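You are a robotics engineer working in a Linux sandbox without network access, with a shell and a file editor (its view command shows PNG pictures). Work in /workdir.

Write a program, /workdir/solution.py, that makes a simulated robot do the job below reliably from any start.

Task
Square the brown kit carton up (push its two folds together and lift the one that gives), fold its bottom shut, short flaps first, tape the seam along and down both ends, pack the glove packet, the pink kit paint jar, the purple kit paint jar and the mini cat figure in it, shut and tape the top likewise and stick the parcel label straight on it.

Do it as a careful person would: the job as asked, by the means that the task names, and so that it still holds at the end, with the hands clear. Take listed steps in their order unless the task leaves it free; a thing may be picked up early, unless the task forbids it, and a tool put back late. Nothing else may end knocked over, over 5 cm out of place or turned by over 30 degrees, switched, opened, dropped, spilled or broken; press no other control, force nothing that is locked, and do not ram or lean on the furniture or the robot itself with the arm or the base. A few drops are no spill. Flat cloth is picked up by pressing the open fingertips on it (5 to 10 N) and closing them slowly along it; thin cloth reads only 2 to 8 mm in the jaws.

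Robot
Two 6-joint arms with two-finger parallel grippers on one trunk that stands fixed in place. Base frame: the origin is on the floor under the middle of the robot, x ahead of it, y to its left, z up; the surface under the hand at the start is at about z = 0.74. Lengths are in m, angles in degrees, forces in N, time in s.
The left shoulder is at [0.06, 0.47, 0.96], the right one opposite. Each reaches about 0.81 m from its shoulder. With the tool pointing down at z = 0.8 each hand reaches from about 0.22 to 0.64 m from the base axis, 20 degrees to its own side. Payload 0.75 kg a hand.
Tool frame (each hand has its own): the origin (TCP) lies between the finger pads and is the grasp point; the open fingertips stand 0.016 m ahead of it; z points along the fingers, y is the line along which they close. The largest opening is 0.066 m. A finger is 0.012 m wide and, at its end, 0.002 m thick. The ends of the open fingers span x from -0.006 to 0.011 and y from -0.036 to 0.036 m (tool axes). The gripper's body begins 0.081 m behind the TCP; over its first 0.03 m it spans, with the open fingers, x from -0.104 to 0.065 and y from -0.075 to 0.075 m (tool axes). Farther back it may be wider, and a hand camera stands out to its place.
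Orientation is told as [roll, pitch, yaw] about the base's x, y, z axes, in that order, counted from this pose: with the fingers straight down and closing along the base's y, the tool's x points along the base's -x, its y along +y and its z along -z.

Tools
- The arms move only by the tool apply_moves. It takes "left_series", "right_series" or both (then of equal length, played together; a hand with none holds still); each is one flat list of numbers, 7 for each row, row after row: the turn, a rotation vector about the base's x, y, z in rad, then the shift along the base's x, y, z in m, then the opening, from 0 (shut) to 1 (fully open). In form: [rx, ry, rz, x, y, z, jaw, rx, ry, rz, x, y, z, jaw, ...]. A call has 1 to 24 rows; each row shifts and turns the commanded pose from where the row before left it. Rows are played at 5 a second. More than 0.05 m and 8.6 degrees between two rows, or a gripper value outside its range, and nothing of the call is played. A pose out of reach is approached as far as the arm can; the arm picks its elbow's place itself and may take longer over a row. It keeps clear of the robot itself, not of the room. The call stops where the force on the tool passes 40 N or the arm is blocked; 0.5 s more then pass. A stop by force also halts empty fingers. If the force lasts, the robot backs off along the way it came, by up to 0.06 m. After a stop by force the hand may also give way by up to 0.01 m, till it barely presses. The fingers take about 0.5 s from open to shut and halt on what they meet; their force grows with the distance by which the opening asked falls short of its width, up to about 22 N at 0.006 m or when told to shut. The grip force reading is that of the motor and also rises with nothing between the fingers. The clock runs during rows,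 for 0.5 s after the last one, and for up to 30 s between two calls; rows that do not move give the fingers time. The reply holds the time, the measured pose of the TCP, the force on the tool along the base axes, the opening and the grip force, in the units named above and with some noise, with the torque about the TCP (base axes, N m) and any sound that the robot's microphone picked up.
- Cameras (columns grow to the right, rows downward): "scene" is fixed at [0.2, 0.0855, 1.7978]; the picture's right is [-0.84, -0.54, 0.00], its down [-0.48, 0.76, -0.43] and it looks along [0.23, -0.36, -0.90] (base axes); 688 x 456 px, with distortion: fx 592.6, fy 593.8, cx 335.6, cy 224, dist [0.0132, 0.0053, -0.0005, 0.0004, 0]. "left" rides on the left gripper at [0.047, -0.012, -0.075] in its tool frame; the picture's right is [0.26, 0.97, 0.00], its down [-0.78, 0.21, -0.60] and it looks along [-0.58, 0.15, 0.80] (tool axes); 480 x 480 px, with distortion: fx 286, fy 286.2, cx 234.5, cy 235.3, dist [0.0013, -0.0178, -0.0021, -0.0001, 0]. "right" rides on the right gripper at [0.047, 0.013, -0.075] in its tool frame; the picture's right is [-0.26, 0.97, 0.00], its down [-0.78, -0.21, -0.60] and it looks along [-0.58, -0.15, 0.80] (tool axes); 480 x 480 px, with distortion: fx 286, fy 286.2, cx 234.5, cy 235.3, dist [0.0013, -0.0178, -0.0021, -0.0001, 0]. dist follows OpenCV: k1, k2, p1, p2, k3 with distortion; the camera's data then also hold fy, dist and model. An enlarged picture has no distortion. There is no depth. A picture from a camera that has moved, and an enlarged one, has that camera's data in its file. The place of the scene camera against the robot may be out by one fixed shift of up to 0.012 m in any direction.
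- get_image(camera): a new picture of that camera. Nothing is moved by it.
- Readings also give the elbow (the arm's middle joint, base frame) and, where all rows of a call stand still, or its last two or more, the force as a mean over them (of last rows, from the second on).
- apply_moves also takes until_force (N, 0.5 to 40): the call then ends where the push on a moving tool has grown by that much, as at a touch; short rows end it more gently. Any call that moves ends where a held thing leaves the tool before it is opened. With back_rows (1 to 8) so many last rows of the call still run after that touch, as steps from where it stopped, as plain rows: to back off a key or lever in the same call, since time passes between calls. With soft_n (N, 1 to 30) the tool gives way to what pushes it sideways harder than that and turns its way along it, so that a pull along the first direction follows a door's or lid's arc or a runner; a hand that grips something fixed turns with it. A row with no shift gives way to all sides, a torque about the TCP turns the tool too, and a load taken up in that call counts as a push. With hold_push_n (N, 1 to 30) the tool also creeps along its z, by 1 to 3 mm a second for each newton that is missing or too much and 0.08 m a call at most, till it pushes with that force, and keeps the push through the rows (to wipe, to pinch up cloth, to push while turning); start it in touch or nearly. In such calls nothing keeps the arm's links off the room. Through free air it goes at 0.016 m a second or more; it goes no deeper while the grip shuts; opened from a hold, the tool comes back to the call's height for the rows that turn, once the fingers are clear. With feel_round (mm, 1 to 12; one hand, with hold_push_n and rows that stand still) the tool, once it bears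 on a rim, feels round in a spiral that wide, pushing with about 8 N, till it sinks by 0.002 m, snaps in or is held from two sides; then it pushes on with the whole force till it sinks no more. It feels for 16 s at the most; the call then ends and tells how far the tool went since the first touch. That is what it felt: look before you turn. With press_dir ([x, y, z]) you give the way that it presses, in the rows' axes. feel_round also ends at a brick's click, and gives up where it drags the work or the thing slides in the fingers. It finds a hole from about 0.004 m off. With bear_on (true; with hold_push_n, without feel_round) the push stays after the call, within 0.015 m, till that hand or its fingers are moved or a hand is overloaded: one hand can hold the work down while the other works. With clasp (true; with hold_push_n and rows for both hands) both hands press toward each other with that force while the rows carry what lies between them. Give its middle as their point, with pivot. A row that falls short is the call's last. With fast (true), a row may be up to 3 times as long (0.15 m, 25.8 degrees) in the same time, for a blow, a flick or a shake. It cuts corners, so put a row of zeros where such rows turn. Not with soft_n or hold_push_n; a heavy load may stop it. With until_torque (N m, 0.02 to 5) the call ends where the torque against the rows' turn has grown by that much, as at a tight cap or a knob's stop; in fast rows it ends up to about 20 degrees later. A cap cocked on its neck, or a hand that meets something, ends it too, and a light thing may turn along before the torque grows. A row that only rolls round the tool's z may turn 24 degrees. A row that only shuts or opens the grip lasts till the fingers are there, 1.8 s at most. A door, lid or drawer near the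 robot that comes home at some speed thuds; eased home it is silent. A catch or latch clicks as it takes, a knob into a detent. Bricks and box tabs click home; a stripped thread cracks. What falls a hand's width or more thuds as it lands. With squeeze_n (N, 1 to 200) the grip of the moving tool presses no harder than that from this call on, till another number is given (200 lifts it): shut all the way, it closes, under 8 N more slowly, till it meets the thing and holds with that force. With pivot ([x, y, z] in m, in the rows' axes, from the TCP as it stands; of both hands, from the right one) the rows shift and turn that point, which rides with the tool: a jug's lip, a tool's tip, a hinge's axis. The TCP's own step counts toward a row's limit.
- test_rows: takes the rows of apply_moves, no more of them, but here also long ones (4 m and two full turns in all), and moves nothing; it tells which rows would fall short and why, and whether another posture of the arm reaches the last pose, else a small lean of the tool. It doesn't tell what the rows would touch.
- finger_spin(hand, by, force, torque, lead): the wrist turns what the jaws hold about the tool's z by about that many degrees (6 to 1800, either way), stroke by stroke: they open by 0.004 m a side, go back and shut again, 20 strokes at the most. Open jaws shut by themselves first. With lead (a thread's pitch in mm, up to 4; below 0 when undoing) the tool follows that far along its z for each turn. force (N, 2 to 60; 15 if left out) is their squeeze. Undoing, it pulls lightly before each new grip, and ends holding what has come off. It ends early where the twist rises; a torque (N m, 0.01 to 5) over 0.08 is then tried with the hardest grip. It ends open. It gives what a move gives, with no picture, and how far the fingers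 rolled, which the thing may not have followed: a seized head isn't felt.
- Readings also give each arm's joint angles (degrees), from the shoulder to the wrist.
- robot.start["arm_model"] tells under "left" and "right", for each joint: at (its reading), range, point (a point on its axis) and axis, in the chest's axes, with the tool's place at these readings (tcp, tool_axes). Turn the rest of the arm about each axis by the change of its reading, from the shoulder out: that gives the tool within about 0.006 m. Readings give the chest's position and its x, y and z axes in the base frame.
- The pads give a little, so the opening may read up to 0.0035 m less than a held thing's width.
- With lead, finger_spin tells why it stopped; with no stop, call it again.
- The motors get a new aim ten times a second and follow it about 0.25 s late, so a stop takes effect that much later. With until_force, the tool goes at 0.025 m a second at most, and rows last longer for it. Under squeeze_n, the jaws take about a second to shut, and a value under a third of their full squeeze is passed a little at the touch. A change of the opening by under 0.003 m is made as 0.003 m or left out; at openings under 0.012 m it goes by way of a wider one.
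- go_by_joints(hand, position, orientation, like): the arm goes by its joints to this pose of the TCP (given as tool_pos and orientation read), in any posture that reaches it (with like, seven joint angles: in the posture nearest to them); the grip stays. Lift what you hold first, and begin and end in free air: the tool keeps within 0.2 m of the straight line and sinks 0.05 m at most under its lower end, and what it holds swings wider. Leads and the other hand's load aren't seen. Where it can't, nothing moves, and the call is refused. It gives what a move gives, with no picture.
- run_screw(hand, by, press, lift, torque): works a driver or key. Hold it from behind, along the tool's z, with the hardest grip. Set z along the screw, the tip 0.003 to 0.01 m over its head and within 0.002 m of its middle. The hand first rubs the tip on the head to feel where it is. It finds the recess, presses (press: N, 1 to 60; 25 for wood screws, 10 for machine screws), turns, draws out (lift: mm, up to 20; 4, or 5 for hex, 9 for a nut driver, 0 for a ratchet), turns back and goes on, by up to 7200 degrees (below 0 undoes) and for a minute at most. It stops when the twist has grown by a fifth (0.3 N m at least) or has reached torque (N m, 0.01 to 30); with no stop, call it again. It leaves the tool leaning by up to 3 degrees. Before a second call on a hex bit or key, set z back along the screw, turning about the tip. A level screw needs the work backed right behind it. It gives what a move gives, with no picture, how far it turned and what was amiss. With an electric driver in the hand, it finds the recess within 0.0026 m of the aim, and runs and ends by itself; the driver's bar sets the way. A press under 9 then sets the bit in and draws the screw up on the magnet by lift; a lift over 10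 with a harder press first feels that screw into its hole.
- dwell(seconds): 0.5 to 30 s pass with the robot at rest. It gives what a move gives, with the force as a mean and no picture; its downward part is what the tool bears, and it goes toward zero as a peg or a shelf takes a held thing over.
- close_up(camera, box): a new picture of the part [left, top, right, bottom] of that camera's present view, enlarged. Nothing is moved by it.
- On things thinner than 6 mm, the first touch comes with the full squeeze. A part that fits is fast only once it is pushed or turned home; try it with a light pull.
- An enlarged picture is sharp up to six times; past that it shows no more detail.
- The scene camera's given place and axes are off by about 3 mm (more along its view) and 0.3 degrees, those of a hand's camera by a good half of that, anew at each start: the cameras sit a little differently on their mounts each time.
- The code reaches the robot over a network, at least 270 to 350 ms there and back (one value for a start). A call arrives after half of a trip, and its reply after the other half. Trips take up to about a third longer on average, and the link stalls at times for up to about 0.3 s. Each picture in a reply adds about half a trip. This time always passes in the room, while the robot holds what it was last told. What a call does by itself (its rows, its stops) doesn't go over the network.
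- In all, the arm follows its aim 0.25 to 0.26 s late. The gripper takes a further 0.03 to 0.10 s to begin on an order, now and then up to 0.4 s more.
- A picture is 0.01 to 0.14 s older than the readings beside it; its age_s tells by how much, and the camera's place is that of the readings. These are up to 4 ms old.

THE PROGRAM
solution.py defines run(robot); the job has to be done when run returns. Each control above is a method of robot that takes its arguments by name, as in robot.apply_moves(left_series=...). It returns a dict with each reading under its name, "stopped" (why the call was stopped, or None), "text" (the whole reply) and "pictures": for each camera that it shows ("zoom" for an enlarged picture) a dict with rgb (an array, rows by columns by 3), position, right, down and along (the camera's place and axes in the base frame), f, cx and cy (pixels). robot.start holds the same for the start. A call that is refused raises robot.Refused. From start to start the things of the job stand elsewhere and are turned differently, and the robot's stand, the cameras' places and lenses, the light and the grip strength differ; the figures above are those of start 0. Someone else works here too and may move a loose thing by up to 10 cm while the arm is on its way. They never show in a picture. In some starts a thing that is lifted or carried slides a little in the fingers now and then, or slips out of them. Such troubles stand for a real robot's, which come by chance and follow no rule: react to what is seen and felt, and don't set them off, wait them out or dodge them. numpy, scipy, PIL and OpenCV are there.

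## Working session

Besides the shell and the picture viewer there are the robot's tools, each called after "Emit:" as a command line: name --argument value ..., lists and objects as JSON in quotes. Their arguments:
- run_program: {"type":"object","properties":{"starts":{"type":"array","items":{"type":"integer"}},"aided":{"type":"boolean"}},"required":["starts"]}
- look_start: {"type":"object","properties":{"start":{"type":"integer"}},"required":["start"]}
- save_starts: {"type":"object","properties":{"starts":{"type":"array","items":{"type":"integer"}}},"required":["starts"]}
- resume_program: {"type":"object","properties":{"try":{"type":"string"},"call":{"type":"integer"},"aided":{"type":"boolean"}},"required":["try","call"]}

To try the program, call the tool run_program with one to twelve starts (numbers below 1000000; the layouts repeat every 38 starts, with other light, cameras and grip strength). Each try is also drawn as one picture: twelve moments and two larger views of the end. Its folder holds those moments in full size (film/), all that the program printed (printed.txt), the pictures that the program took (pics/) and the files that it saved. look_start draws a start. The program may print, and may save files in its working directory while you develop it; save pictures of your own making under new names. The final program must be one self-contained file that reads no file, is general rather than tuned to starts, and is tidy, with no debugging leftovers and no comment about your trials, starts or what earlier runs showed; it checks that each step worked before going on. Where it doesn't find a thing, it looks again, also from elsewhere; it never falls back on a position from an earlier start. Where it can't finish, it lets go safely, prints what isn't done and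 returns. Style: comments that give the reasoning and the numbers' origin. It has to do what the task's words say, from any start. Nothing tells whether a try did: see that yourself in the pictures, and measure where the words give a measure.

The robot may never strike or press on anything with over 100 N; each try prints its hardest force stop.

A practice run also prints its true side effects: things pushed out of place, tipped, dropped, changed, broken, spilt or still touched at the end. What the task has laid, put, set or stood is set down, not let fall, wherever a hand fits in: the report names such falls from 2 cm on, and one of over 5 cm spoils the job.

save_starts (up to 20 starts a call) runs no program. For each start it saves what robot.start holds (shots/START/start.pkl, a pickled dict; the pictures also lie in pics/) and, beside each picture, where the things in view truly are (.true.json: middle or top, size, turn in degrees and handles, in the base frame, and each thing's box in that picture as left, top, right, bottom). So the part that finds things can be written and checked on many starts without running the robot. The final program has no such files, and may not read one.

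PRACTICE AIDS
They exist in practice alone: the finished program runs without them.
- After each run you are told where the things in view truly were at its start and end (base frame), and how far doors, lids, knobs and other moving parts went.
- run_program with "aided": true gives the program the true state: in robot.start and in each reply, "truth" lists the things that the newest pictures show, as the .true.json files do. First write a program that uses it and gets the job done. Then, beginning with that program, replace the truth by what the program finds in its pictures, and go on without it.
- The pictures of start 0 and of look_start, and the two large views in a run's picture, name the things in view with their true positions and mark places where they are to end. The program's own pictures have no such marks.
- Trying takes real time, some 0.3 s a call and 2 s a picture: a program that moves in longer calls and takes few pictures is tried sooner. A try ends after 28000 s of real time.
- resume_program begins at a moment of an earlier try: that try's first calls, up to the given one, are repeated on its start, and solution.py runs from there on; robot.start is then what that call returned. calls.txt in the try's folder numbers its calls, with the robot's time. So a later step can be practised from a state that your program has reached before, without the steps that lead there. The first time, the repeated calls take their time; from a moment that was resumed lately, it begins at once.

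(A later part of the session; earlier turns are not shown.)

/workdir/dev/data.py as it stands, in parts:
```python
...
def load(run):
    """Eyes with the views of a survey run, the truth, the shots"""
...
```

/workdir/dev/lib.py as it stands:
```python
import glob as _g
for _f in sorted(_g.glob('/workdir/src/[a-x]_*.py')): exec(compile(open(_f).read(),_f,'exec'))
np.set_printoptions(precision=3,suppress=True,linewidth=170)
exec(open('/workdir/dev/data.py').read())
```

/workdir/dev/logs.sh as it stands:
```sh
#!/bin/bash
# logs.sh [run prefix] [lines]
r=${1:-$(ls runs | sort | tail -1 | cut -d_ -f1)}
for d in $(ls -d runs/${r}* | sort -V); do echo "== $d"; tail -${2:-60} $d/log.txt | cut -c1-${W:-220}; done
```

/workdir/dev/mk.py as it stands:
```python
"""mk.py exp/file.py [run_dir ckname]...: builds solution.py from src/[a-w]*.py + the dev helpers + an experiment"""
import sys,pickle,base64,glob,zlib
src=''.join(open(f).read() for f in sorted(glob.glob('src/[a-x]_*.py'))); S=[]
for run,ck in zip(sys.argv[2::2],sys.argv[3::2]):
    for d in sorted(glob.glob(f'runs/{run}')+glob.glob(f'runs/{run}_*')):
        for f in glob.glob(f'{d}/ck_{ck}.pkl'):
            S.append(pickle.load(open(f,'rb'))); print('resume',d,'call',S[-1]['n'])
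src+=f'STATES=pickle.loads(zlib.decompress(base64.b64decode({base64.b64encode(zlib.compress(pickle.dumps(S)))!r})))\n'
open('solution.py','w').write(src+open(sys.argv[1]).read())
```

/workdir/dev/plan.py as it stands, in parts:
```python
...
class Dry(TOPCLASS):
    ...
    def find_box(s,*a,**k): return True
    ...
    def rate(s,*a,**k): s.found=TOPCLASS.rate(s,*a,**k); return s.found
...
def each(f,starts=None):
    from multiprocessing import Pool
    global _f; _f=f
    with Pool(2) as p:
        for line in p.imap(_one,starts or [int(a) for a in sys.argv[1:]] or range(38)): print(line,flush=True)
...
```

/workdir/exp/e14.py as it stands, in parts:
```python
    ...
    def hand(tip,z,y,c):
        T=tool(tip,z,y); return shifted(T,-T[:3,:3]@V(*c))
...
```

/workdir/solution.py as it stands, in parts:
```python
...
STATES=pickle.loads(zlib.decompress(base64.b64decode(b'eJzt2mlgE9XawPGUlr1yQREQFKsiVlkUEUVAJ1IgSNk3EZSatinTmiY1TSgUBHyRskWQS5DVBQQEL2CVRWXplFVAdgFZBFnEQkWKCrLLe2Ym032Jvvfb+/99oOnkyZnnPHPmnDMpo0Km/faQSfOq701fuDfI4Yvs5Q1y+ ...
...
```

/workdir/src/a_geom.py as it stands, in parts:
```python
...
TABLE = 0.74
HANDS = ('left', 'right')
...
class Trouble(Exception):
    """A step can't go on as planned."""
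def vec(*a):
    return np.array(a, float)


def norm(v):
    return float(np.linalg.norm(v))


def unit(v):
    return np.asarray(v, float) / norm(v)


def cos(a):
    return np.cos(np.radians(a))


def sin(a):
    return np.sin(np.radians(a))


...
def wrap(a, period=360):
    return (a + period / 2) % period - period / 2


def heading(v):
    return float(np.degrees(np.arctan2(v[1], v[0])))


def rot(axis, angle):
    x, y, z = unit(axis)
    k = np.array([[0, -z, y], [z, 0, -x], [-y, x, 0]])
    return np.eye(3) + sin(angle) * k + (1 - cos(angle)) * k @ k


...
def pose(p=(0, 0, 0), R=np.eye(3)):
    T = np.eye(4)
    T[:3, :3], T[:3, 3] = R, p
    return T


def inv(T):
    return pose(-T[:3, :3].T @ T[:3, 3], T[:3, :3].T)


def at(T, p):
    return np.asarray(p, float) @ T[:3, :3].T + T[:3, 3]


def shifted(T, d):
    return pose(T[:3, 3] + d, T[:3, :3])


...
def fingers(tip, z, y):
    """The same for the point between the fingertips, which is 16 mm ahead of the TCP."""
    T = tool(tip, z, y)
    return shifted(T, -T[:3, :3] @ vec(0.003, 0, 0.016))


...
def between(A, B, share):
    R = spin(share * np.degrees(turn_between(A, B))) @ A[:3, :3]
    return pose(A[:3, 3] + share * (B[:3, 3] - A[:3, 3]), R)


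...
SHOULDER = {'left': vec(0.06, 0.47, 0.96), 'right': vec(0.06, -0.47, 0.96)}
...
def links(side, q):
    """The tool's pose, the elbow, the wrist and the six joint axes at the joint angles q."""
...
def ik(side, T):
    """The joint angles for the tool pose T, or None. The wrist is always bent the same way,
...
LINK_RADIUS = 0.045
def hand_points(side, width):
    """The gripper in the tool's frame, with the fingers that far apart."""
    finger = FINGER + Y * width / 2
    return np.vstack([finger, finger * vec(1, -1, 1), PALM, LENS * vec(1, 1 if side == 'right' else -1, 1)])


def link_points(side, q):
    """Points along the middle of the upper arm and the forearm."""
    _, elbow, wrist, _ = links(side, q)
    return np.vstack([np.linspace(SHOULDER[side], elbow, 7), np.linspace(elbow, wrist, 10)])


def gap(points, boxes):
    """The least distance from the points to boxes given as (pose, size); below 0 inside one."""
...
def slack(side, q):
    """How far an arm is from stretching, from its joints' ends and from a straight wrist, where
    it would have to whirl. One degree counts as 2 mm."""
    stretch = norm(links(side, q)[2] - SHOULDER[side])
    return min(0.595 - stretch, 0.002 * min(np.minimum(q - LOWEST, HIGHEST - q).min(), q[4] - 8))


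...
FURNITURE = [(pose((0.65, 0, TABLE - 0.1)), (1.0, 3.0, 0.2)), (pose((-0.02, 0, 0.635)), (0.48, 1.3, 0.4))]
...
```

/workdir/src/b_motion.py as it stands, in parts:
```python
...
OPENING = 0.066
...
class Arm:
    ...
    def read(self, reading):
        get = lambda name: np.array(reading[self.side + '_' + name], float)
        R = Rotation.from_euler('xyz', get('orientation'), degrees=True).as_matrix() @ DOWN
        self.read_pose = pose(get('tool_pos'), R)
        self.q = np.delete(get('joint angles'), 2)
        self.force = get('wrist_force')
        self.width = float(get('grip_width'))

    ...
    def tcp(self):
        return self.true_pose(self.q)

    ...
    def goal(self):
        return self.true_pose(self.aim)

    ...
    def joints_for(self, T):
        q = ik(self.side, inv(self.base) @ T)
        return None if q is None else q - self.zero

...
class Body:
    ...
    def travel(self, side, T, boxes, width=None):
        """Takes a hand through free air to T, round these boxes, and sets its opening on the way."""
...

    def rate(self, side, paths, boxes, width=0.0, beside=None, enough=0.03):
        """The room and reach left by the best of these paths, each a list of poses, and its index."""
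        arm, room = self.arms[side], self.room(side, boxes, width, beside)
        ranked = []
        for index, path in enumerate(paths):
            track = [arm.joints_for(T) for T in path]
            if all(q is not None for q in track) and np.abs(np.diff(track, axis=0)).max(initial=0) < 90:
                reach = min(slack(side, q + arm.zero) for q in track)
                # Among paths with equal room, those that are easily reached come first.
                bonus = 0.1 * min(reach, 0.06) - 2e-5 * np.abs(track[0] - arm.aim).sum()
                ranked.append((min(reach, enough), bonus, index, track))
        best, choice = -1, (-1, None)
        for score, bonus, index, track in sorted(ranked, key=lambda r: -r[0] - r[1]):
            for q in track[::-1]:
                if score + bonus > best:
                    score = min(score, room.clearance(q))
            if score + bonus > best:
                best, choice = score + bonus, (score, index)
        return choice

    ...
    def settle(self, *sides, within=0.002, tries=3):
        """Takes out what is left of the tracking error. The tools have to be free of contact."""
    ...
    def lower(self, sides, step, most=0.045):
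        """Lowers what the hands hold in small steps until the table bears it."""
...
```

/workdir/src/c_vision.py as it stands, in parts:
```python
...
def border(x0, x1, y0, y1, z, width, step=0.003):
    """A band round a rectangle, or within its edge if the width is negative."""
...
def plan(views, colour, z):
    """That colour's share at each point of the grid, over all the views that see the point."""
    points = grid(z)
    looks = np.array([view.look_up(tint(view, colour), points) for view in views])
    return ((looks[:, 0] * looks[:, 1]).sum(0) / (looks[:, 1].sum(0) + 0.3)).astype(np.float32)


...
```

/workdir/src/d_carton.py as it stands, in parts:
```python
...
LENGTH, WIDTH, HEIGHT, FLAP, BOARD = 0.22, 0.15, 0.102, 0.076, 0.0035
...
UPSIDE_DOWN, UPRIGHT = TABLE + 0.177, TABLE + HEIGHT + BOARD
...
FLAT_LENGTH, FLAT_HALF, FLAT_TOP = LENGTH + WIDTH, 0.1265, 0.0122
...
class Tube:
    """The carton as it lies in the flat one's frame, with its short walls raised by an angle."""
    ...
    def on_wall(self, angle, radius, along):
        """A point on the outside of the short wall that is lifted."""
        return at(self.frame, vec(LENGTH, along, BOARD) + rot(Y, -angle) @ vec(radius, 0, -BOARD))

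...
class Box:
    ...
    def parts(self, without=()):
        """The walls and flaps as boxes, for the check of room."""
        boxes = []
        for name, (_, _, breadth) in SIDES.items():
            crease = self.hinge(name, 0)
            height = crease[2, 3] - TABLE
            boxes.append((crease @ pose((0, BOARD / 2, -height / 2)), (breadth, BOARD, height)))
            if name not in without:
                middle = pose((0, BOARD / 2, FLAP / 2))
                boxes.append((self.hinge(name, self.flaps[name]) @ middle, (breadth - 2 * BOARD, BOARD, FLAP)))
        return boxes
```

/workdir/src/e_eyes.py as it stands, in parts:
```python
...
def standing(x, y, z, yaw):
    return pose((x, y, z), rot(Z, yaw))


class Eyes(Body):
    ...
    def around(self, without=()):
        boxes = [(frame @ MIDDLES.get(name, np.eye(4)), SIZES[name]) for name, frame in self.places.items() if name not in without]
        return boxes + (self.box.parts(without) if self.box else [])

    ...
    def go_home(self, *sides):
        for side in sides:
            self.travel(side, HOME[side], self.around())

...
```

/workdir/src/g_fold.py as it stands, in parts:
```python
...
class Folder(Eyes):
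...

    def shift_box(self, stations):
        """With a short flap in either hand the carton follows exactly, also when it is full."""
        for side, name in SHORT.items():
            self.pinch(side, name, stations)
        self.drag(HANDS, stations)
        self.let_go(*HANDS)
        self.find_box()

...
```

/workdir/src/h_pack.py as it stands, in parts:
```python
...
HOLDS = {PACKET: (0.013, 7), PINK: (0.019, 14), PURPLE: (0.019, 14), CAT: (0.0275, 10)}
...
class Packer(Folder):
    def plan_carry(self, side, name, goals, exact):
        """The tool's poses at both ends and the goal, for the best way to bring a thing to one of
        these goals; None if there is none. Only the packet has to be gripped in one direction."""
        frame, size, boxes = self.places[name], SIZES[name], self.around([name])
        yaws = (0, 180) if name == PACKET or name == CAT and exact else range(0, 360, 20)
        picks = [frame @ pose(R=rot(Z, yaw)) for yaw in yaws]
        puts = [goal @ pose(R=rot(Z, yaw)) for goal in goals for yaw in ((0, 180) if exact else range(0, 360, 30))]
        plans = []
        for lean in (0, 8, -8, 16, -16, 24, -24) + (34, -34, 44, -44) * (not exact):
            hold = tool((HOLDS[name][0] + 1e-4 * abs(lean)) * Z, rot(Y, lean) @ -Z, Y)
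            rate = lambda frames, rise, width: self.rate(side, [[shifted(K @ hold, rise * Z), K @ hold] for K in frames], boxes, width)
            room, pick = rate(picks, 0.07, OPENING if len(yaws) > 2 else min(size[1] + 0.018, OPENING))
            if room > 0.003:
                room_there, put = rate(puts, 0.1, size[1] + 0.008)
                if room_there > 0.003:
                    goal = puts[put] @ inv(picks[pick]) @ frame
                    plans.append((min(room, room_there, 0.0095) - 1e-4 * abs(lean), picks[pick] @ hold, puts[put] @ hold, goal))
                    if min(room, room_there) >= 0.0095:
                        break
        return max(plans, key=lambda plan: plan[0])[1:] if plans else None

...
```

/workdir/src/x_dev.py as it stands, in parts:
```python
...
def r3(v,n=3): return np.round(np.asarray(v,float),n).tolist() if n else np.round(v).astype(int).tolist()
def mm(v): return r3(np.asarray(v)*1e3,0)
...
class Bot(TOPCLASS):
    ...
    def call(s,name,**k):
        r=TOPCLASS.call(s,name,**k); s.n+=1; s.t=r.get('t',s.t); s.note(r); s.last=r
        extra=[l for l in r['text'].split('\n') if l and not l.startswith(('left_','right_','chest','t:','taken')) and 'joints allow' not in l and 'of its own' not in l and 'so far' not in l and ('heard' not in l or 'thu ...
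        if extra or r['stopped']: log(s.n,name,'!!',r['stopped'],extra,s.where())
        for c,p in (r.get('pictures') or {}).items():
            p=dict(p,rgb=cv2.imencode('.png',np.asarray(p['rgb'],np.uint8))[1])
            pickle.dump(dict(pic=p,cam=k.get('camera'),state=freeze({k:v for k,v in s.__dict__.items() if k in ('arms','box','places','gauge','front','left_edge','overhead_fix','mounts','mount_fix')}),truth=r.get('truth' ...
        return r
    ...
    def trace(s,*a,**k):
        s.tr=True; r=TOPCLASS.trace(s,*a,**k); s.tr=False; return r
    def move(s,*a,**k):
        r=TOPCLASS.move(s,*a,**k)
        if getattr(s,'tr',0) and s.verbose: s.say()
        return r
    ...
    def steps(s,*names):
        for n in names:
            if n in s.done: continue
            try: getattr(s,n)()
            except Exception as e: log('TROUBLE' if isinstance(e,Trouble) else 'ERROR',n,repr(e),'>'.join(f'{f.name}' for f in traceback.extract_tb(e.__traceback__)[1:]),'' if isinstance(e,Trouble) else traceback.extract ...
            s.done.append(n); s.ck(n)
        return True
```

```bash
cd /workdir
cat > src/j_open.py <<'EOF'
# ---------------------------------------------------------------- squaring the carton up
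# Pushed from both folds the flat carton only tilts, so its lower layer is held down. The long flap
# below juts out 3.5 mm beyond the short one above, and the left fingertip presses on that ledge.
# The right hand pushes the other fold toward the first and lifts it. The creases spring back by
# over 50 degrees, so it goes on to where they end, at 135 degrees.

LEDGE = vec(0.12, -FLAT_HALF + 0.0015, BOARD)
SWING = (8, 16, 25, 35, 46, 58, 72, 86, 100, 112, 122, 130, 138)
FLAT_POINTS = border(0, FLAT_LENGTH, -FLAT_HALF, FLAT_HALF, 0.01, -0.001, 0.012)
FLAT_MIDDLE = vec(FLAT_LENGTH / 2, 0, 0)
FLAT_SPOTS = {'left': vec(0.02, -0.1, 0.008), 'right': vec(0.2, 0, FLAT_TOP)}
# The space that the flaps sweep, from 3 cm up and less the 8 mm that a hand is asked to keep.
SWEPT = pose((0.13, 0, 0.1)), (0.48, 2 * FLAT_HALF - 0.016, 0.13)


class Opener(Taper):
    def on_ledge(self, frame, lean, aside, sign, out=0.0, rise=0.0):
        """The left tool, leaning away from the upper layer, with its leading corner on the ledge."""
        way = rot(Z, -aside)
        corner = LEDGE + vec(0, -out, rise) + way @ vec(0.005 * np.sign(aside), 0.002 * cos(lean), 0.002 * sin(lean))
        return frame @ fingers(corner, way @ Y * sin(lean) - Z * cos(lean), sign * Z)

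    def under_wall(self, tube, lean, aside, sign, angle, radius=0.125, along=-0.07, rise=0.0):
        """The open right tool with its lower fingertip under the wall at the fold that gives. It is
        nearly in line with the ledge, so that its push doesn't turn the carton."""
        z = tube.frame[:3, :3] @ rot(Z, aside) @ (-X * sin(lean) - Z * cos(lean))
        T = fingers(tube.on_wall(angle, radius, along) + rise * Z, z, sign * Z)
        return shifted(T, sign * T[:3, 1] * (OPENING / 2 + 0.002))

    def plan_opening(self, tube):
        """The room left by the best way for both hands, and the ways."""
        boxes, frame = self.around(Tube.names), tube.frame
        pins = list(product((44, 40), (20, 0, 30, 40), (1, -1)))
        paths = [[self.on_ledge(frame, *way, 0.018, 0.03), self.on_ledge(frame, *way, 0, 0.01)] for way in pins]
        room, pin = self.rate('left', paths, boxes + [(frame @ SWEPT[0], SWEPT[1])], enough=0.011)
        lifts = list(product((44, 36), (0, 15, -15), (1, -1)))
        paths = [[self.under_wall(tube, *way, 0, 0.172, -0.1, 0.014)] + [self.under_wall(tube, *way, angle) for angle in (45, 90, 138)]
                 for way in lifts]
        more, lift = self.rate('right', paths, boxes, OPENING, enough=0.011) if room > 0 else (-1, None)
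        return (min(room, more), pins[pin], lifts[lift]) if more > 0 else (-1, None, None)

    def swing_room(self, frame):
        """The room for the carton to swing over, and for the right fingertip on the table."""
        swept = np.vstack([FLAT_POINTS] + [np.linspace((-k, -FLAT_HALF, k), (-k, FLAT_HALF, k), 14) for k in (0.04, 0.075, 0.11)])
        return min(gap(at(frame, swept), self.around(Tube.names)) - 0.008, at(frame, (FLAT_LENGTH + 0.022, -0.1, 0))[0] - self.front)

    def opening_place(self):
        """The place with the most room for all that, and among equals the one with the least turn."""
        places = []
        for x, y, yaw in product(np.arange(0.32, 0.39, 0.012), np.arange(-0.19, -0.07, 0.015), range(-115, -69, 7)):
            frame = standing(x, y, TABLE, yaw) @ pose(-LEDGE * vec(1, 1, 0))
            turn = abs(wrap(yaw - heading(self.box.frame[:3, 0])))
            places.append((min(self.swing_room(frame), 0.025) - 1e-4 * turn - 0.02 * abs(y + 0.11), frame))
        best = (-1, None)
        for score, frame in sorted(places, key=lambda place: -place[0]):
            if score > best[0]:
                best = max(best, (score + 2 * (min(self.plan_opening(Tube(frame))[0], 0.0105) - 0.0105), frame), key=lambda place: place[0])
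        if best[1] is None:
            raise Trouble('there is no room to open the carton')
        return best[1]

    def bring_flat(self, goal):
        """One fingertip can only shift the flat carton. It is turned by two, once the left reaches it."""
        start, things = self.box.frame, self.around(Tube.names)
        turn = wrap(heading(goal[:3, 0]) - heading(start[:3, 0]))
        unturned = shifted(start, at(goal, FLAT_MIDDLE) - at(start, FLAT_MIDDLE))

        def merit(via):
            way = [between(start, via, k / 4) for k in range(1, 5)] + [between(via, goal, k / 6) for k in range(1, 6)]
            points = np.vstack([at(K, FLAT_POINTS) for K in way])
            reach = norm((at(via, FLAT_SPOTS['left']) - SHOULDER['left'])[:2])
            # The arms' platform begins 5 cm before the table.
            room = min(gap(points, things), points[:, 0].min() - self.front + 0.055, 0.02)
            return room - 3 * max(reach - 0.62, 0) - 0.01 * norm((via - start)[:3, 3]) + 0.003 * (via is start)

        offsets = product(np.arange(-0.15, 0.151, 0.025), repeat=2)
        via = unturned if abs(turn) < 3 else max([start] + [shifted(unturned, (*offset, 0)) for offset in offsets], key=merit)
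        if via is not start:
            self.slide({'right': FLAT_SPOTS['right']}, via)
        if via is not unturned:
            self.slide(FLAT_SPOTS, goal)

    def feel_table(self, side, T, width):
        """By how much higher than at T the fingertip meets the table; it ends 1 cm above it."""
        self.travel(side, shifted(T, 0.035 * Z), self.around(), width)
        self.move({side: shifted(T, 0.007 * Z)})
        self.settle(side)
        self.lower([side], 0.003, 0.024)
        error = self.arms[side].tcp[2, 3] - T[2, 3]
        self.move({side: shifted(T, (error + 0.01) * Z)})
        return error

    def hover(self, side, T):
        self.move({side: T}, speed=0.04)
        self.settle(side, within=0.001, tries=4)

    def pin_ledge(self, way):
        """Comes in just over the lower flap till the upper one stops it, and presses down there.
        Tells whether the fingertip then stands a board higher than the table."""
        frame = self.box.frame
        error = self.feel_table('left', self.on_ledge(frame, *way, 0.018, -BOARD), 0)
        place = lambda out, rise: self.on_ledge(frame, *way, out, rise + error)
        self.hover('left', place(0.012, 0.003))
        self.move({'left': [place(-0.008, 0.003), place(-0.008, -0.017)]}, speed=0.03)
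        self.height = (self.left.tcp - place(0, 0))[2, 3]
        return -0.0025 < self.height < 0.004

    def lift_fold(self, way, error):
        """The fingertip doesn't fit under the fold at first and only takes it by its edge, from
        which it would slip later on. So it lifts twice, the second time from farther beneath."""
        place = lambda angle, radius, along, rise=0.0: self.under_wall(self.box, *way, angle, radius, along, rise + error)
        self.hover('right', place(0, 0.162, -0.1, 0.003))
        self.move({'right': [place(0, 0.142, -0.1, 0.003)] + [place(angle, 0.139, -0.1) for angle in (4, 10, 20, 32, 45)]}, speed=0.04, rest=12)
        self.move({'right': [place(angle, 0.15, -0.1) for angle in (32, 20, 8)] + [place(6, 0.16, -0.07)]}, speed=0.06)
        self.trace({'right': [place(angle, 0.125, -0.07) for angle in SWING]}, most=0.008)
        self.call('dwell', seconds=8)
        self.move({'right': [place(angle, 0.125, -0.07) for angle in (122, 105, 88, 72, 60)]}, speed=0.07)

    def square_up(self):
        for _ in range(8):
            room, pin, lift = self.plan_opening(self.box)
            if min(room, self.swing_room(self.box.frame)) < 0.006:
                self.bring_flat(self.opening_place())
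            else:
                error = self.feel_table('right', self.under_wall(self.box, *lift, 0, 0.175, -0.1), OPENING)
                if self.pin_ledge(pin):
                    self.lift_fold(lift, error)
                    self.box.angle = 80
                self.move({side: shifted(arm.goal, 0.05 * Z - 0.03 * arm.goal[:3, 2]) for side, arm in self.arms.items()})
            self.go_home(*HANDS)
            self.find_box()
            if self.box.angle > 70:
                return
        raise Trouble('the carton does not open')


EOF
python3 - <<'EOF'
p='/workdir/src/g_fold.py'; s=open(p).read()
s=s.replace('''    def shift_box(self, stations):''','''    def slide(self, spots, goal):
        """Slides the carton to the goal under fingertips that press on these spots of its top.
        Only their ends grip well, so they lean by 18 degrees at the most."""
        frames = [between(self.box.frame, goal, k / 4) for k in range(5)]
        middle, paths = np.mean(list(spots.values()), 0), {}
        for side, spot in spots.items():
            outward = unit((spot - at(inv(frames[2]), SHOULDER[side])) * vec(1, 1, 0))
            holds = [fingers(spot, outward * sin(lean) - Z * cos(lean), rot(Z, turn) @ X)
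                     for lean in (0, 10, 18) for turn in range(0, 360, 30)]
            # The hand is widest toward its -x, which is kept away from the other hand.
            holds = [(hold,) for hold in holds if hold[:3, 0] @ (middle - spot) >= 0]
            hold, = self.best(side, lambda hold: [shifted(K @ hold, 0.03 * Z) for K in frames[::2]], holds, self.around())
            paths[side] = [K @ hold for K in frames]
        for side, path in paths.items():
            self.travel(side, shifted(path[0], 0.03 * Z), self.around(), 0)
        self.move({side: shifted(path[0], 0.008 * Z) for side, path in paths.items()})
        self.settle(*spots)
        # About 6 N each: the left arm is stretched farther, and so is softer.
        paths = {side: [shifted(T, -Z * (0.008 if side == 'left' else 0.005)) for T in path] for side, path in paths.items()}
        self.move(paths, speed=0.05, turn=20)
        self.move({side: shifted(path[-1], -self.arms[side].lag * vec(1, 1, 0)) for side, path in paths.items()}, speed=0.05)
        self.move({side: shifted(path[-1], 0.04 * Z) for side, path in paths.items()}, speed=0.08)
        self.box.frame = goal

    def shift_box(self, stations):''')
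open(p,'w').write(s)
p='/workdir/src/d_carton.py'; s=open(p).read()
s=s.replace("height = crease[2, 3] - TABLE\n","height = (crease[2, 3] if self.frame[2, 2] > 0.9 else UPSIDE_DOWN) - TABLE\n")
open(p,'w').write(s)
p='/workdir/src/h_pack.py'; s=open(p).read()
s=s.replace('''            rate = lambda frames, rise, width: self.rate(side, [[shifted(K @ hold, rise * Z), K @ hold] for K in frames], boxes, width)
            room, pick = rate(picks, 0.07,''','''            rate = lambda frames, rise, width: self.rate(side, [[shifted(K @ hold, rise * Z), K @ hold] for K in frames], boxes, width)
            room, pick = rate(picks, 0.07,''')
open(p,'w').write(s)
EOF
python3 dev/db.py | awk '{print $1,$2,$3}' | tr '\n' ' '; cat > /tmp/p2.py <<'EOF'
exec(open('/workdir/dev/plan.py').read())
def f(b):
    for n in list(HOLDS): b.places.pop(n)
    K=b.box.frame; c=lambda K:at(K,(0.185,0,0))[:2]; S=[]
    sl=b.slide
    def slide(spots,goal): S.append((len(spots),r3(c(goal)-c(b.box.frame),2),round(heading(goal[:3,0])-heading(b.box.frame[:3,0])))); sl(spots,goal)
    b.slide=slide; pl=b.pin_ledge; b.pin_ledge=lambda w:pl(w) or True
    b.square_up(); G=b.box.frame; b.box.angle=2
    return f"{S} ledge {r3(at(G,LEDGE)[:2],2)} yaw {heading(G[:3,0]):.0f} swing {mm(b.swing_room(G))} {[np.round(x,3).tolist() for x in b.plan_opening(b.box)]}"
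each(f)
EOF
OMP_NUM_THREADS=1 timeout 550 python3 /tmp/p2.py | cut -c1-230
```

```text
0 slide.r30 TROUBLE the left hand has no room at [ 0.4  -0.1   0.79] in square_up>bring_flat>slide>slide>best>best [5 calls 19 rows 1s]
1 slide.r30 slide.l30 slide.r30 TROUBLE the left hand cannot reach [ 0.34 -0.11  0.74] in square_up><lambda>>pin_ledge>feel_table>lower>move [33 calls 119 rows 3s]
2 slide.l20 slide.r30 TROUBLE the left hand cannot reach [ 0.34 -0.11  0.74] in square_up><lambda>>pin_ledge>feel_table>lower>move [28 calls 128 rows 5s]
3 slide.r30 slide.l29 slide.r29 slide.r28 slide.r28 slide.r28 slide.r28 slide.r28 slide.r28 slide.r28 TROUBLE the carton does not open in square_up [62 calls 354 rows 2s]
4 slide.r30 slide.l30 slide.r30 TROUBLE the left hand cannot reach [ 0.33 -0.1   0.74] in square_up><lambda>>pin_ledge>feel_table>lower>move [32 calls 115 rows 5s]
5 slide.l29 slide.r30 TROUBLE the left hand cannot reach [ 0.34 -0.11  0.74] in square_up><lambda>>pin_ledge>feel_table>lower>move [28 calls 105 rows 2s]
6 slide.r30 TROUBLE the left hand cannot reach [ 0.34 -0.11  0.74] in square_up><lambda>>pin_ledge>feel_table>lower>move [27 calls 95 rows 3s]
7 slide.r30 TROUBLE the left hand has no room at [ 0.42 -0.09  0.79] in square_up>bring_flat>slide>slide>best>best [5 calls 27 rows 1s]
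8 slide.r30 TROUBLE the left hand has no room at [ 0.42 -0.09  0.79] in square_up>bring_flat>slide>slide>best>best [5 calls 27 rows 1s]
9 slide.r30 TROUBLE the left hand cannot reach [ 0.36 -0.15  0.72] in square_up><lambda>>pin_ledge>move [30 calls 81 rows 1s]
10 slide.r30 [(1, [0.04, 0.01], 0)] ledge [0.37, -0.11] yaw -110 swing 27 [0.008, [40, 20, 1], [36, 15, 1]] [53 calls 210 rows 3s]
11 slide.l10 slide.r30 [(2, [0.09, 0.04], -20)] ledge [0.37, -0.13] yaw -108 swing 26 [0.009, [44, 20, -1], [36, 15, 1]] [54 calls 266 rows 2s]
12 slide.l23 slide.r30 [(2, [0.03, -0.02], -5)] ledge [0.37, -0.14] yaw -108 swing 28 [0.009, [44, 20, -1], [36, 15, 1]] [54 calls 256 rows 2s]
13 slide.l30 slide.r30 TROUBLE the left hand cannot reach [ 0.34 -0.11  0.74] in square_up><lambda>>pin_ledge>feel_table>lower>move [28 calls 100 rows 4s]
14 slide.r30 slide.l9 slide.r30 TROUBLE the left hand cannot reach [ 0.37 -0.16  0.72] in square_up><lambda>>pin_ledge>move [36 calls 141 rows 1s]
15 slide.r30 slide.l11 slide.r30 TROUBLE the left hand cannot reach [ 0.37 -0.16  0.72] in square_up><lambda>>pin_ledge>move [36 calls 143 rows 1s]
16 slide.r30 slide.l20 slide.r30 [(1, [-0.01, 0.1], 0), (2, [0.15, -0.07], 17)] ledge [0.38, -0.08] yaw -101 swing 10 [0.008, [40, 20, 1], [36, 15, 1]] [59 calls 269 rows 2s]
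17 slide.r30 TROUBLE the left hand has no room at [ 0.42 -0.11  0.79] in square_up>bring_flat>slide>slide>best>best [5 calls 20 rows 1s]
18 slide.r30 slide.l30 slide.r30 TROUBLE the left hand cannot reach [ 0.34 -0.11  0.74] in square_up><lambda>>pin_ledge>feel_table>lower>move [33 calls 122 rows 3s]
19 slide.r30 slide.l9 slide.r30 TROUBLE the left hand cannot reach [ 0.37 -0.16  0.72] in square_up><lambda>>pin_ledge>move [36 calls 141 rows 1s]
20 slide.l29 slide.r30 TROUBLE the left hand cannot reach [ 0.34 -0.11  0.74] in square_up><lambda>>pin_ledge>feel_table>lower>move [28 calls 97 rows 3s]
21 slide.r30 slide.l12 slide.r30 [(1, [-0.04, 0.06], 0), (2, [-0.02, -0.05], -54)] ledge [0.36, -0.13] yaw -115 swing 21 [0.009, [44, 20, -1], [36, 15, 1]] [59 calls 262 rows 1s]
22 slide.l12 slide.r30 TROUBLE the left hand cannot reach [ 0.34 -0.11  0.74] in square_up><lambda>>pin_ledge>feel_table>lower>move [28 calls 113 rows 4s]
23 slide.r30 TROUBLE the left hand has no room at [ 0.4  -0.1   0.79] in square_up>bring_flat>slide>slide>best>best [5 calls 19 rows 1s]
24 slide.r30 TROUBLE the left hand has no room at [ 0.42 -0.09  0.79] in square_up>bring_flat>slide>slide>best>best [5 calls 27 rows 1s]
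25 slide.l23 slide.r30 TROUBLE the left hand cannot reach [ 0.34 -0.11  0.74] in square_up><lambda>>pin_ledge>feel_table>lower>move [28 calls 132 rows 5s]
26 slide.r30 slide.l29 slide.r30 [(1, [-0.03, 0.02], 0), (2, [0.05, 0.03], -15)] ledge [0.37, -0.13] yaw -108 swing 27 [0.009, [44, 20, -1], [36, 15, 1]] [59 calls 251 rows 3s]
27 slide.r30 TROUBLE the left hand has no room at [ 0.42 -0.11  0.79] in square_up>bring_flat>slide>slide>best>best [5 calls 23 rows 1s]
28  TROUBLE the left hand has no room at [ 0.42 -0.03  0.79] in square_up>bring_flat>slide>slide>best>best [0 calls 0 rows 4s]
29 slide.r30 TROUBLE the left hand has no room at [ 0.42 -0.02  0.79] in square_up>bring_flat>slide>slide>best>best [5 calls 28 rows 4s]
30 slide.r30 TROUBLE the left hand has no room at [ 0.41 -0.11  0.79] in square_up>bring_flat>slide>slide>best>best [5 calls 26 rows 1s]
31 slide.r30 TROUBLE the left hand has no room at [ 0.42 -0.07  0.79] in square_up>bring_flat>slide>slide>best>best [5 calls 31 rows 1s]
32 slide.r30 slide.l12 slide.r30 slide.r30 slide.r30 slide.r30 slide.r30 slide.r30 slide.r30 slide.r30 TROUBLE the carton does not open in square_up [62 calls 319 rows 11s]
33 slide.r30 TROUBLE the left hand has no room at [ 0.42 -0.11  0.79] in square_up>bring_flat>slide>slide>best>best [5 calls 18 rows 1s]
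34 slide.r30 slide.l25 slide.r30 TROUBLE the left hand cannot reach [ 0.34 -0.11  0.74] in square_up><lambda>>pin_ledge>feel_table>lower>move [33 calls 148 rows 5s]
35 slide.l29 slide.r30 [(2, [0.02, -0.02], -11)] ledge [0.38, -0.11] yaw -101 swing 30 [0.008, [40, 20, 1], [36, 15, 1]] [54 calls 233 rows 3s]
36 slide.l29 slide.r30 TROUBLE the left hand cannot reach [ 0.34 -0.11  0.74] in square_up><lambda>>pin_ledge>feel_table>lower>move [28 calls 105 rows 3s]
37 slide.r30 slide.l3 slide.r30 [(1, [-0.01, 0.14], 0), (2, [0.03, -0.05], -52)] ledge [0.37, -0.13] yaw -108 swing 25 [0.009, [44, 20, -1], [36, 15, 1]] [59 calls 273 rows 2s]Traceback (most recent call last):
  File "/workdir/dev/db.py", line 14, in <module>
    o=pickle.load(open(f,'rb'))['own']
      ~~~~~~~~~~~~~~~~~~~~~~~~~^^^^^^^
KeyError: 'own'
```

```bash
cd /workdir && python3 - <<'EOF'
p='/workdir/dev/db.py'; s=open(p).read()
s=s.replace("o=pickle.load(open(f,'rb'))['own']","o=pickle.load(open(f,'rb')); o=o.get('own',o)")
open(p,'w').write(s)
p='/workdir/src/b_motion.py'; s=open(p).read()
s=s.replace('''    def rate(self, side, paths, boxes, width=0.0, beside=None, enough=0.03):
        """The room and reach left by the best of these paths, each a list of poses, and its index."""''','''    def rate(self, side, paths, boxes, width=0.0, beside=None, enough=0.03):
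        """The room and reach left by the best of these paths, each a list of poses, and its index.
        The arm must also be able to aim 25 mm below the last pose, as it does to press."""''')
s=s.replace('''            track = [arm.joints_for(T) for T in path]
''','''            track = [arm.joints_for(T) for T in path + [shifted(path[-1], -0.025 * Z)]]
''').replace("            for q in track[::-1]:\n                if score","            for q in track[-2::-1]:\n                if score")
open(p,'w').write(s)
p='/workdir/src/j_open.py'; s=open(p).read()
a=s.index("    def bring_flat"); b=s.index("    def feel_table")
s=s[:a]+'''    def bring_flat(self, goal):
        """One fingertip can only shift the flat carton. It is turned by two, at a place where the
        left hand reaches it."""
        start, things = self.box.frame, self.around(Tube.names)
        unturned = shifted(start, at(goal, FLAT_MIDDLE) - at(start, FLAT_MIDDLE))

        def merit(turning):
            stations = [start, *turning, goal]
            points = np.vstack([at(between(A, B, k / 5), FLAT_POINTS) for A, B in zip(stations, stations[1:]) for k in range(1, 6)])
            reach = max(norm((at(K, FLAT_SPOTS['left']) - SHOULDER['left'])[:2]) for K in turning)
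            # The arms' platform begins 5 cm before the table.
            room = min(gap(points, things), points[:, 0].min() - self.front + 0.055, 0.02)
            way = sum(norm((B - A)[:3, 3]) + 0.2 * (A is not B) for A, B in zip(stations, stations[1:]))
            return room - 3 * max(reach - 0.62, 0) - 0.01 * way

        if abs(wrap(heading(goal[:3, 0]) - heading(start[:3, 0]))) < 1:
            return self.slide({'right': FLAT_SPOTS['right']}, goal)
        offsets = [vec(x, y, 0) for x, y in product(np.arange(-0.15, 0.151, 0.025), repeat=2)]
        first, second = max(((A, B) for offset in offsets for A in (start, shifted(unturned, offset))
                             for B in (goal, shifted(goal, offset))), key=merit)
        if first is not start:
            self.slide({'right': FLAT_SPOTS['right']}, first)
        self.slide(FLAT_SPOTS, second)

'''+s[b:]
s=s.replace("SWEPT = pose((0.13, 0, 0.1)), (0.48, 2 * FLAT_HALF - 0.016, 0.13)","SWEPT = pose((0.13, 0, 0.115)), (0.48, 2 * FLAT_HALF - 0.016, 0.1)").replace("from 3 cm up","from 65 mm up")
s=s.replace('''        places = []
        for x, y, yaw in product(np.arange(0.32, 0.39, 0.012), np.arange(-0.19, -0.07, 0.015), range(-115, -69, 7)):''','''        places, now = [], heading(self.box.frame[:3, 0])
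        for x, y, yaw in product(np.arange(0.32, 0.39, 0.012), np.arange(-0.19, -0.07, 0.015), (now, *range(-115, -69, 7))):''')
s=s.replace('''            turn = abs(wrap(yaw - heading(self.box.frame[:3, 0])))
            places.append((min(self.swing_room(frame), 0.025) - 1e-4 * turn - 0.02 * abs(y + 0.11), frame))''','''            effort = 1e-4 * abs(yaw - now) + 0.002 * (yaw != now) + 0.04 * abs(y + 0.12)
            places.append((min(self.swing_room(frame), 0.025) - effort, frame))''')
s=s.replace("(min(self.plan_opening(Tube(frame))[0], 0.0105) - 0.0105)","(self.plan_opening(Tube(frame))[0] - 0.018)")
s=s.replace("enough=0.011)","enough=0.018)")
s=s.replace('''        paths = [[self.under_wall(tube, *way, 0, 0.172, -0.1, 0.014)] + [self.under_wall(tube, *way, angle) for angle in (45, 90, 138)]''','''        paths = [[self.under_wall(tube, *way, angle) for angle in (138, 90, 45)] + [self.under_wall(tube, *way, 0, 0.172, -0.1, 0.02)]''')
s=s.replace("self.on_ledge(frame, *way, 0, 0.01)]","self.on_ledge(frame, *way, 0, 0.016)]")
open(p,'w').write(s)
EOF
python3 dev/db.py | awk '{print $1,$2,$3}' | tr '\n' ' '; OMP_NUM_THREADS=1 timeout 550 python3 /tmp/p2.py | cut -c1-230
```

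```text
0 (np.float64(0.22400000000000006), np.float64(0.3720000000000011)) 1 (0.272, 0.42) 2 None feeder 3 (np.float64(0.22400000000000006), np.float64(0.41600000000000115)) 4 (0.224, 0.464) 5 None feeder 6 None feeder 7 None feeder 8 (0.276, 0.364) 9 None feeder 10 None feeder 11 None feeder 12 (0.268, 0.416) 13 None feeder 14 None feeder 15 (0.272, 0.416) 16 (0.18, 0.516) 17 None feeder 18 None feeder 19 None feeder 20 None feeder 21 (0.224, 0.464) 22 None feeder 23 None feeder 24 (0.272, 0.364) 25 None feeder 26 None feeder 27 None feeder 28 (np.float64(0.22800000000000006), np.float64(0.5160000000000012)) 29 (0.224, 0.464) 30 (0.228, 0.368) 31 (np.float64(0.22800000000000006), np.float64(0.3640000000000011)) 32 (0.224, 0.368) 33 None feeder 34 (np.float64(0.23200000000000007), np.float64(0.5240000000000012)) 35 (0.272, 0.524) 36 None feeder 37 (np.float64(0.22000000000000006), np.float64(0.4640000000000012)) 0 slide.r30 slide.l28 slide.r30 slide.r30 [(1, [0.0, 0.05], 0), (2, [-0.0, -0.0], -22), (1, [0.05, -0.02], 0)] ledge [0.36, -0.16] yaw -115 swing 17 [0.009, [44, 20, -1], [36, 15, 1]] [66 calls 284 rows 4s]
1 slide.r30 [(1, [0.01, 0.08], 0)] ledge [0.38, -0.11] yaw -112 swing 29 [0.009, [40, 20, 1], [36, 15, 1]] [53 calls 217 rows 5s]
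2 slide.l22 slide.r29 [(2, [0.03, 0.02], -27)] ledge [0.38, -0.11] yaw -94 swing 37 [0.008, [40, 30, 1], [36, 0, 1]] [54 calls 257 rows 7s]
3 slide.r30 slide.l30 slide.r29 slide.r28 slide.r28 slide.r28 slide.r28 slide.r28 slide.r28 slide.r28 TROUBLE the carton does not open in square_up [62 calls 332 rows 22s]
4 slide.r30 slide.l30 slide.r30 TROUBLE the left hand cannot reach [ 0.33 -0.1   0.74] in square_up><lambda>>pin_ledge>feel_table>lower>move [32 calls 115 rows 8s]
5 slide.l29 slide.r30 slide.r30 [(2, [0.02, 0.0], -18), (1, [0.03, 0.0], 0)] ledge [0.37, -0.13] yaw -108 swing 27 [0.009, [44, 20, -1], [36, 15, 1]] [61 calls 266 rows 10s]
6 slide.r30 [(1, [0.09, -0.15], 0)] ledge [0.37, -0.13] yaw -108 swing 27 [0.009, [44, 20, -1], [36, 15, 1]] [53 calls 228 rows 6s]
7 slide.r30 slide.l14 slide.r30 slide.r30 slide.r30 slide.r30 slide.r30 slide.r30 slide.r30 slide.r30 TROUBLE the carton does not open in square_up [62 calls 290 rows 21s]
8 slide.r30 slide.l27 slide.r30 slide.r30 slide.r30 slide.r30 slide.r30 slide.r30 slide.r30 slide.r30 TROUBLE the carton does not open in square_up [62 calls 314 rows 20s]
9 slide.r30 [(1, [0.05, -0.0], 0)] ledge [0.37, -0.14] yaw -105 swing 26 [0.007, [40, 30, 1], [36, 15, 1]] [53 calls 214 rows 4s]
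10 slide.r30 [(1, [0.04, 0.0], 0)] ledge [0.38, -0.11] yaw -110 swing 26 [0.009, [40, 20, 1], [36, 15, 1]] [53 calls 214 rows 5s]
11 slide.l18 slide.r30 slide.r30 [(2, [0.07, 0.04], -20), (1, [0.03, 0.0], 0)] ledge [0.37, -0.13] yaw -108 swing 26 [0.009, [44, 20, -1], [36, 15, 1]] [61 calls 280 rows 8s]
12 slide.r30 [(1, [0.04, -0.01], 0)] ledge [0.37, -0.14] yaw -103 swing 25 [0.007, [40, 30, 1], [36, 15, 1]] [53 calls 215 rows 3s]
13 slide.r30 TROUBLE the left hand cannot reach [ 0.33 -0.1   0.74] in square_up><lambda>>pin_ledge>feel_table>lower>move [24 calls 74 rows 6s]
14 slide.r30 slide.l29 slide.r30 slide.r30 [(1, [-0.03, 0.04], 0), (2, [0.0, 0.0], -18), (1, [0.03, -0.02], 0)] ledge [0.37, -0.16] yaw -108 swing 25 [0.006, [40, 40, 1], [36, 15, 1]] [66 calls 282 rows 6s]
15 slide.r30 slide.l29 slide.r30 slide.r30 [(1, [0.01, 0.11], 0), (2, [0.0, 0.0], -8), (1, [0.03, -0.02], 0)] ledge [0.37, -0.16] yaw -108 swing 25 [0.006, [40, 40, 1], [36, 15, 1]] [66 calls 281 rows 4s]
16 slide.l30 slide.r30 slide.r29 [(2, [0.11, 0.05], 24), (1, [0.03, -0.02], 0)] ledge [0.37, -0.1] yaw -94 swing 18 [0.007, [40, 40, 1], [36, 0, 1]] [62 calls 284 rows 6s]
17 slide.r30 slide.l12 slide.r30 slide.r30 slide.r30 slide.r30 slide.r30 slide.r30 slide.r30 slide.r30 TROUBLE the carton does not open in square_up [62 calls 285 rows 38s]
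18 slide.r30 slide.l27 slide.r30 slide.r30 [(1, [-0.05, 0.05], 0), (2, [0.0, -0.0], -30), (1, [0.03, 0.0], 0)] ledge [0.37, -0.13] yaw -108 swing 27 [0.009, [44, 20, -1], [36, 15, 1]] [66 calls 306 rows 10s]
19 slide.r30 slide.l29 slide.r30 slide.r30 [(1, [-0.03, 0.04], 0), (2, [0.0, 0.0], -18), (1, [0.03, -0.02], 0)] ledge [0.37, -0.16] yaw -108 swing 25 [0.006, [40, 40, 1], [36, 15, 1]] [66 calls 282 rows 6s]
20 slide.r30 [(1, [0.04, 0.01], 0)] ledge [0.38, -0.11] yaw -104 swing 24 [0.009, [40, 20, 1], [36, 15, 1]] [53 calls 214 rows 6s]
21 slide.r30 slide.l12 slide.r30 slide.r30 [(1, [-0.04, 0.06], 0), (2, [-0.0, -0.0], -54), (1, [-0.02, -0.05], 0)] ledge [0.36, -0.13] yaw -115 swing 21 [0.009, [44, 20, -1], [36, 15, 1]] [66 calls 302 rows 5s]
22 slide.l17 slide.r30 [(2, [0.04, -0.0], -29)] ledge [0.38, -0.13] yaw -94 swing 26 [0.008, [40, 30, 1], [36, 0, 1]] [54 calls 266 rows 6s]
23 slide.r30 slide.l29 slide.r30 slide.r30 slide.r30 slide.r30 slide.r30 slide.r30 slide.r30 slide.r30 TROUBLE the carton does not open in square_up [62 calls 280 rows 15s]
24 slide.r30 [(1, [0.03, 0.07], 0)] ledge [0.37, -0.16] yaw -112 swing 17 [0.008, [40, 40, 1], [36, 15, 1]] [53 calls 216 rows 2s]
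25 slide.r29 [(1, [0.11, -0.04], 0)] ledge [0.38, -0.11] yaw -89 swing 40 [0.008, [40, 40, 1], [36, 0, 1]] [54 calls 226 rows 7s]
26 slide.r30 [(1, [0.06, 0.06], 0)] ledge [0.38, -0.14] yaw -93 swing 26 [0.008, [40, 40, 1], [36, 0, 1]] [53 calls 218 rows 5s]
27 slide.r30 slide.l29 slide.r30 slide.r30 slide.r30 slide.r30 slide.r30 slide.r30 slide.r30 slide.r30 TROUBLE the carton does not open in square_up [62 calls 277 rows 39s]
28  TROUBLE the left hand has no room at [ 0.37 -0.05  0.79] in square_up>bring_flat>slide>slide>best>best [0 calls 0 rows 9s]
29 slide.r30 slide.l6 slide.r30 slide.r30 slide.r30 slide.r30 slide.r30 slide.r30 slide.r30 slide.r30 TROUBLE the carton does not open in square_up [62 calls 331 rows 66s]
30 slide.r30 slide.l29 slide.r30 slide.r30 slide.r30 slide.r30 slide.r30 slide.r30 slide.r30 slide.r30 TROUBLE the carton does not open in square_up [62 calls 272 rows 29s]
31 slide.r30 TROUBLE the left hand has no room at [ 0.4  -0.05  0.79] in square_up>bring_flat>slide>slide>best>best [5 calls 31 rows 7s]
32 slide.r30 slide.l19 slide.r30 slide.r30 slide.r30 slide.r30 slide.r30 slide.r30 slide.r30 slide.r30 TROUBLE the carton does not open in square_up [62 calls 307 rows 29s]
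33 slide.r30 slide.l29 slide.r30 slide.r30 slide.r30 slide.r30 slide.r30 slide.r30 slide.r30 slide.r30 TROUBLE the carton does not open in square_up [62 calls 275 rows 40s]
34  TROUBLE the left hand has no room at [ 0.41 -0.02  0.79] in square_up>bring_flat>slide>slide>best>best [0 calls 0 rows 9s]
35 slide.r29 [(1, [0.03, 0.0], 0)] ledge [0.38, -0.11] yaw -90 swing 31 [0.008, [40, 40, 1], [36, 0, 1]] [53 calls 209 rows 5s]
36 slide.r30 [(1, [0.08, -0.02], 0)] ledge [0.38, -0.14] yaw -95 swing 26 [0.008, [40, 40, 1], [36, 0, 1]] [53 calls 219 rows 6s]
37 slide.r30 TROUBLE the left hand has no room at [ 0.35 -0.02  0.79] in square_up>bring_flat>slide>slide>best>best [5 calls 32 rows 7s]
```

```bash
cd /workdir && cat > /tmp/p3.py <<'EOF'
exec(open('/workdir/dev/plan.py').read())
b=Dry(35)
for x,y,yaw in ((0.36,-0.12,-95),(0.36,-0.17,-105),(0.33,-0.17,-105)):
  K=standing(x,y,TABLE,yaw)@pose(-LEDGE*vec(1,1,0)); print(x,y,yaw)
  for way in product((50,44,38),(0,20,30,40),(1,-1)):
    T=b.on_ledge(K,*way,0,0.016); Q=[ik('left',shifted(T,-z*Z)) for z in (0,0.035)]
    if any(q is None for q in Q): continue
    q=Q[0]; Pn=at(T,hand_points('left',0)); L=link_points('left',q)[4:]
    print(' ',way,r3(q,0),'str',mm(0.595-norm(links('left',Q[1])[2]-SHOULDER['left'])),'sl',mm(slack('left',Q[1])),'tab',mm(gap(Pn,FURNITURE[:1])),'plat',mm(gap(Pn,FURNITURE[1:])),mm(gap(L,FURNITURE[1:])-LINK_RADIUS),'swept',mm(gap(Pn,[(K@SWEPT[0],SWEPT[1])])))
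EOF
python3 /tmp/p3.py
```

```text
0.36 -0.12 -95
  (50, 20, 1) [74, 61, 60, -63, 41, 3] str 39 sl 9 tab 19 plat -5 20 swept 22
  (50, 30, 1) [72, 57, 69, -70, 30, 4] str 59 sl 17 tab 19 plat -10 20 swept 19
  (50, 40, 1) [70, 54, 75, -79, 19, 4] str 75 sl 21 tab 19 plat -10 22 swept 16
  (50, 40, -1) [69, 54, 76, -80, 18, -174] str 77 sl 19 tab 19 plat 22 24 swept -5
  (44, 20, 1) [73, 61, 56, -50, 42, -9] str 31 sl 9 tab 19 plat 0 36 swept 17
  (44, 20, -1) [73, 60, 58, -51, 41, 172] str 35 sl 1 tab 19 plat 11 36 swept 9
  (44, 30, 1) [71, 57, 65, -52, 31, -15] str 49 sl 17 tab 19 plat 0 37 swept 15
  (44, 30, -1) [71, 56, 66, -53, 31, 166] str 53 sl 8 tab 19 plat 21 38 swept 4
  (44, 40, 1) [69, 54, 70, -50, 21, -24] str 63 sl 22 tab 19 plat -5 41 swept 12
  (44, 40, -1) [68, 54, 71, -51, 21, 156] str 66 sl 22 tab 19 plat 34 43 swept -12
  (38, 20, 1) [72, 62, 51, -39, 46, -21] str 21 sl 7 tab 19 plat 5 53 swept 5
  (38, 20, -1) [71, 61, 53, -39, 45, 160] str 26 sl 9 tab 19 plat 15 53 swept -3
  (38, 30, 1) [70, 58, 59, -37, 36, -30] str 37 sl 15 tab 19 plat 6 55 swept 5
  (38, 30, -1) [70, 57, 60, -37, 35, 150] str 41 sl 17 tab 19 plat 24 55 swept -7
  (38, 40, 1) [68, 56, 64, -31, 28, -43] str 50 sl 20 tab 19 plat 1 55 swept 4
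  (38, 40, -1) [68, 55, 65, -31, 27, 136] str 52 sl 21 tab 19 plat 38 55 swept -20
0.36 -0.17 -105
  (50, 30, 1) [71, 63, 55, -55, 25, -20] str 28 sl 4 tab 19 plat -10 22 swept 19
  (50, 30, -1) [71, 62, 57, -56, 24, 161] str 31 sl 6 tab 19 plat 22 24 swept 15
  (50, 40, 1) [69, 61, 61, -48, 14, -34] str 39 sl 9 tab 19 plat -10 31 swept 16
  (50, 40, -1) [68, 60, 61, -47, 14, 145] str 41 sl 8 tab 19 plat 35 33 swept -5
  (44, 30, 1) [71, 65, 48, -36, 31, -39] str 17 sl 1 tab 19 plat -5 41 swept 15
  (44, 30, -1) [70, 64, 50, -36, 30, 141] str 19 sl 3 tab 19 plat 34 43 swept 4
  (44, 40, 1) [68, 62, 54, -24, 23, -58] str 27 sl 7 tab 19 plat -5 49 swept 12
  (44, 40, -1) [68, 62, 55, -24, 22, 122] str 28 sl 8 tab 19 plat 46 52 swept -12
  (38, 40, 1) [68, 65, 45, -14, 34, -68] str 12 sl 1 tab 19 plat 1 55 swept 4
  (38, 40, -1) [67, 65, 46, -14, 33, 111] str 13 sl 2 tab 19 plat 52 55 swept -20
0.33 -0.17 -105
  (50, 30, 1) [74, 61, 59, -60, 26, -12] str 37 sl 8 tab 19 plat -18 20 swept 19
  (50, 30, -1) [74, 60, 61, -61, 25, 169] str 40 sl 2 tab 19 plat -1 20 swept 15
  (50, 40, 1) [72, 59, 65, -59, 15, -21] str 49 sl 11 tab 19 plat -18 21 swept 16
  (50, 40, -1) [71, 58, 66, -60, 14, 159] str 51 sl 10 tab 19 plat 10 21 swept -5
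  (44, 30, 1) [74, 62, 54, -41, 30, -32] str 26 sl 7 tab 19 plat -13 36 swept 15
  (44, 30, -1) [73, 62, 55, -41, 30, 149] str 29 sl 8 tab 19 plat 4 36 swept 4
  (44, 40, 1) [71, 60, 59, -32, 22, -48] str 37 sl 12 tab 19 plat -8 38 swept 12
  (44, 40, -1) [71, 59, 60, -32, 21, 131] str 39 sl 13 tab 19 plat 17 39 swept -12
  (38, 30, 1) [73, 65, 45, -27, 39, -45] str 13 sl 2 tab 19 plat -9 52 swept 5
  (38, 30, -1) [72, 64, 47, -28, 38, 135] str 16 sl 4 tab 19 plat 8 52 swept -7
  (38, 40, 1) [71, 62, 51, -19, 31, -61] str 22 sl 8 tab 19 plat 1 55 swept 4
  (38, 40, -1) [70, 61, 52, -18, 31, 118] str 24 sl 8 tab 19 plat 24 55 swept -20
```

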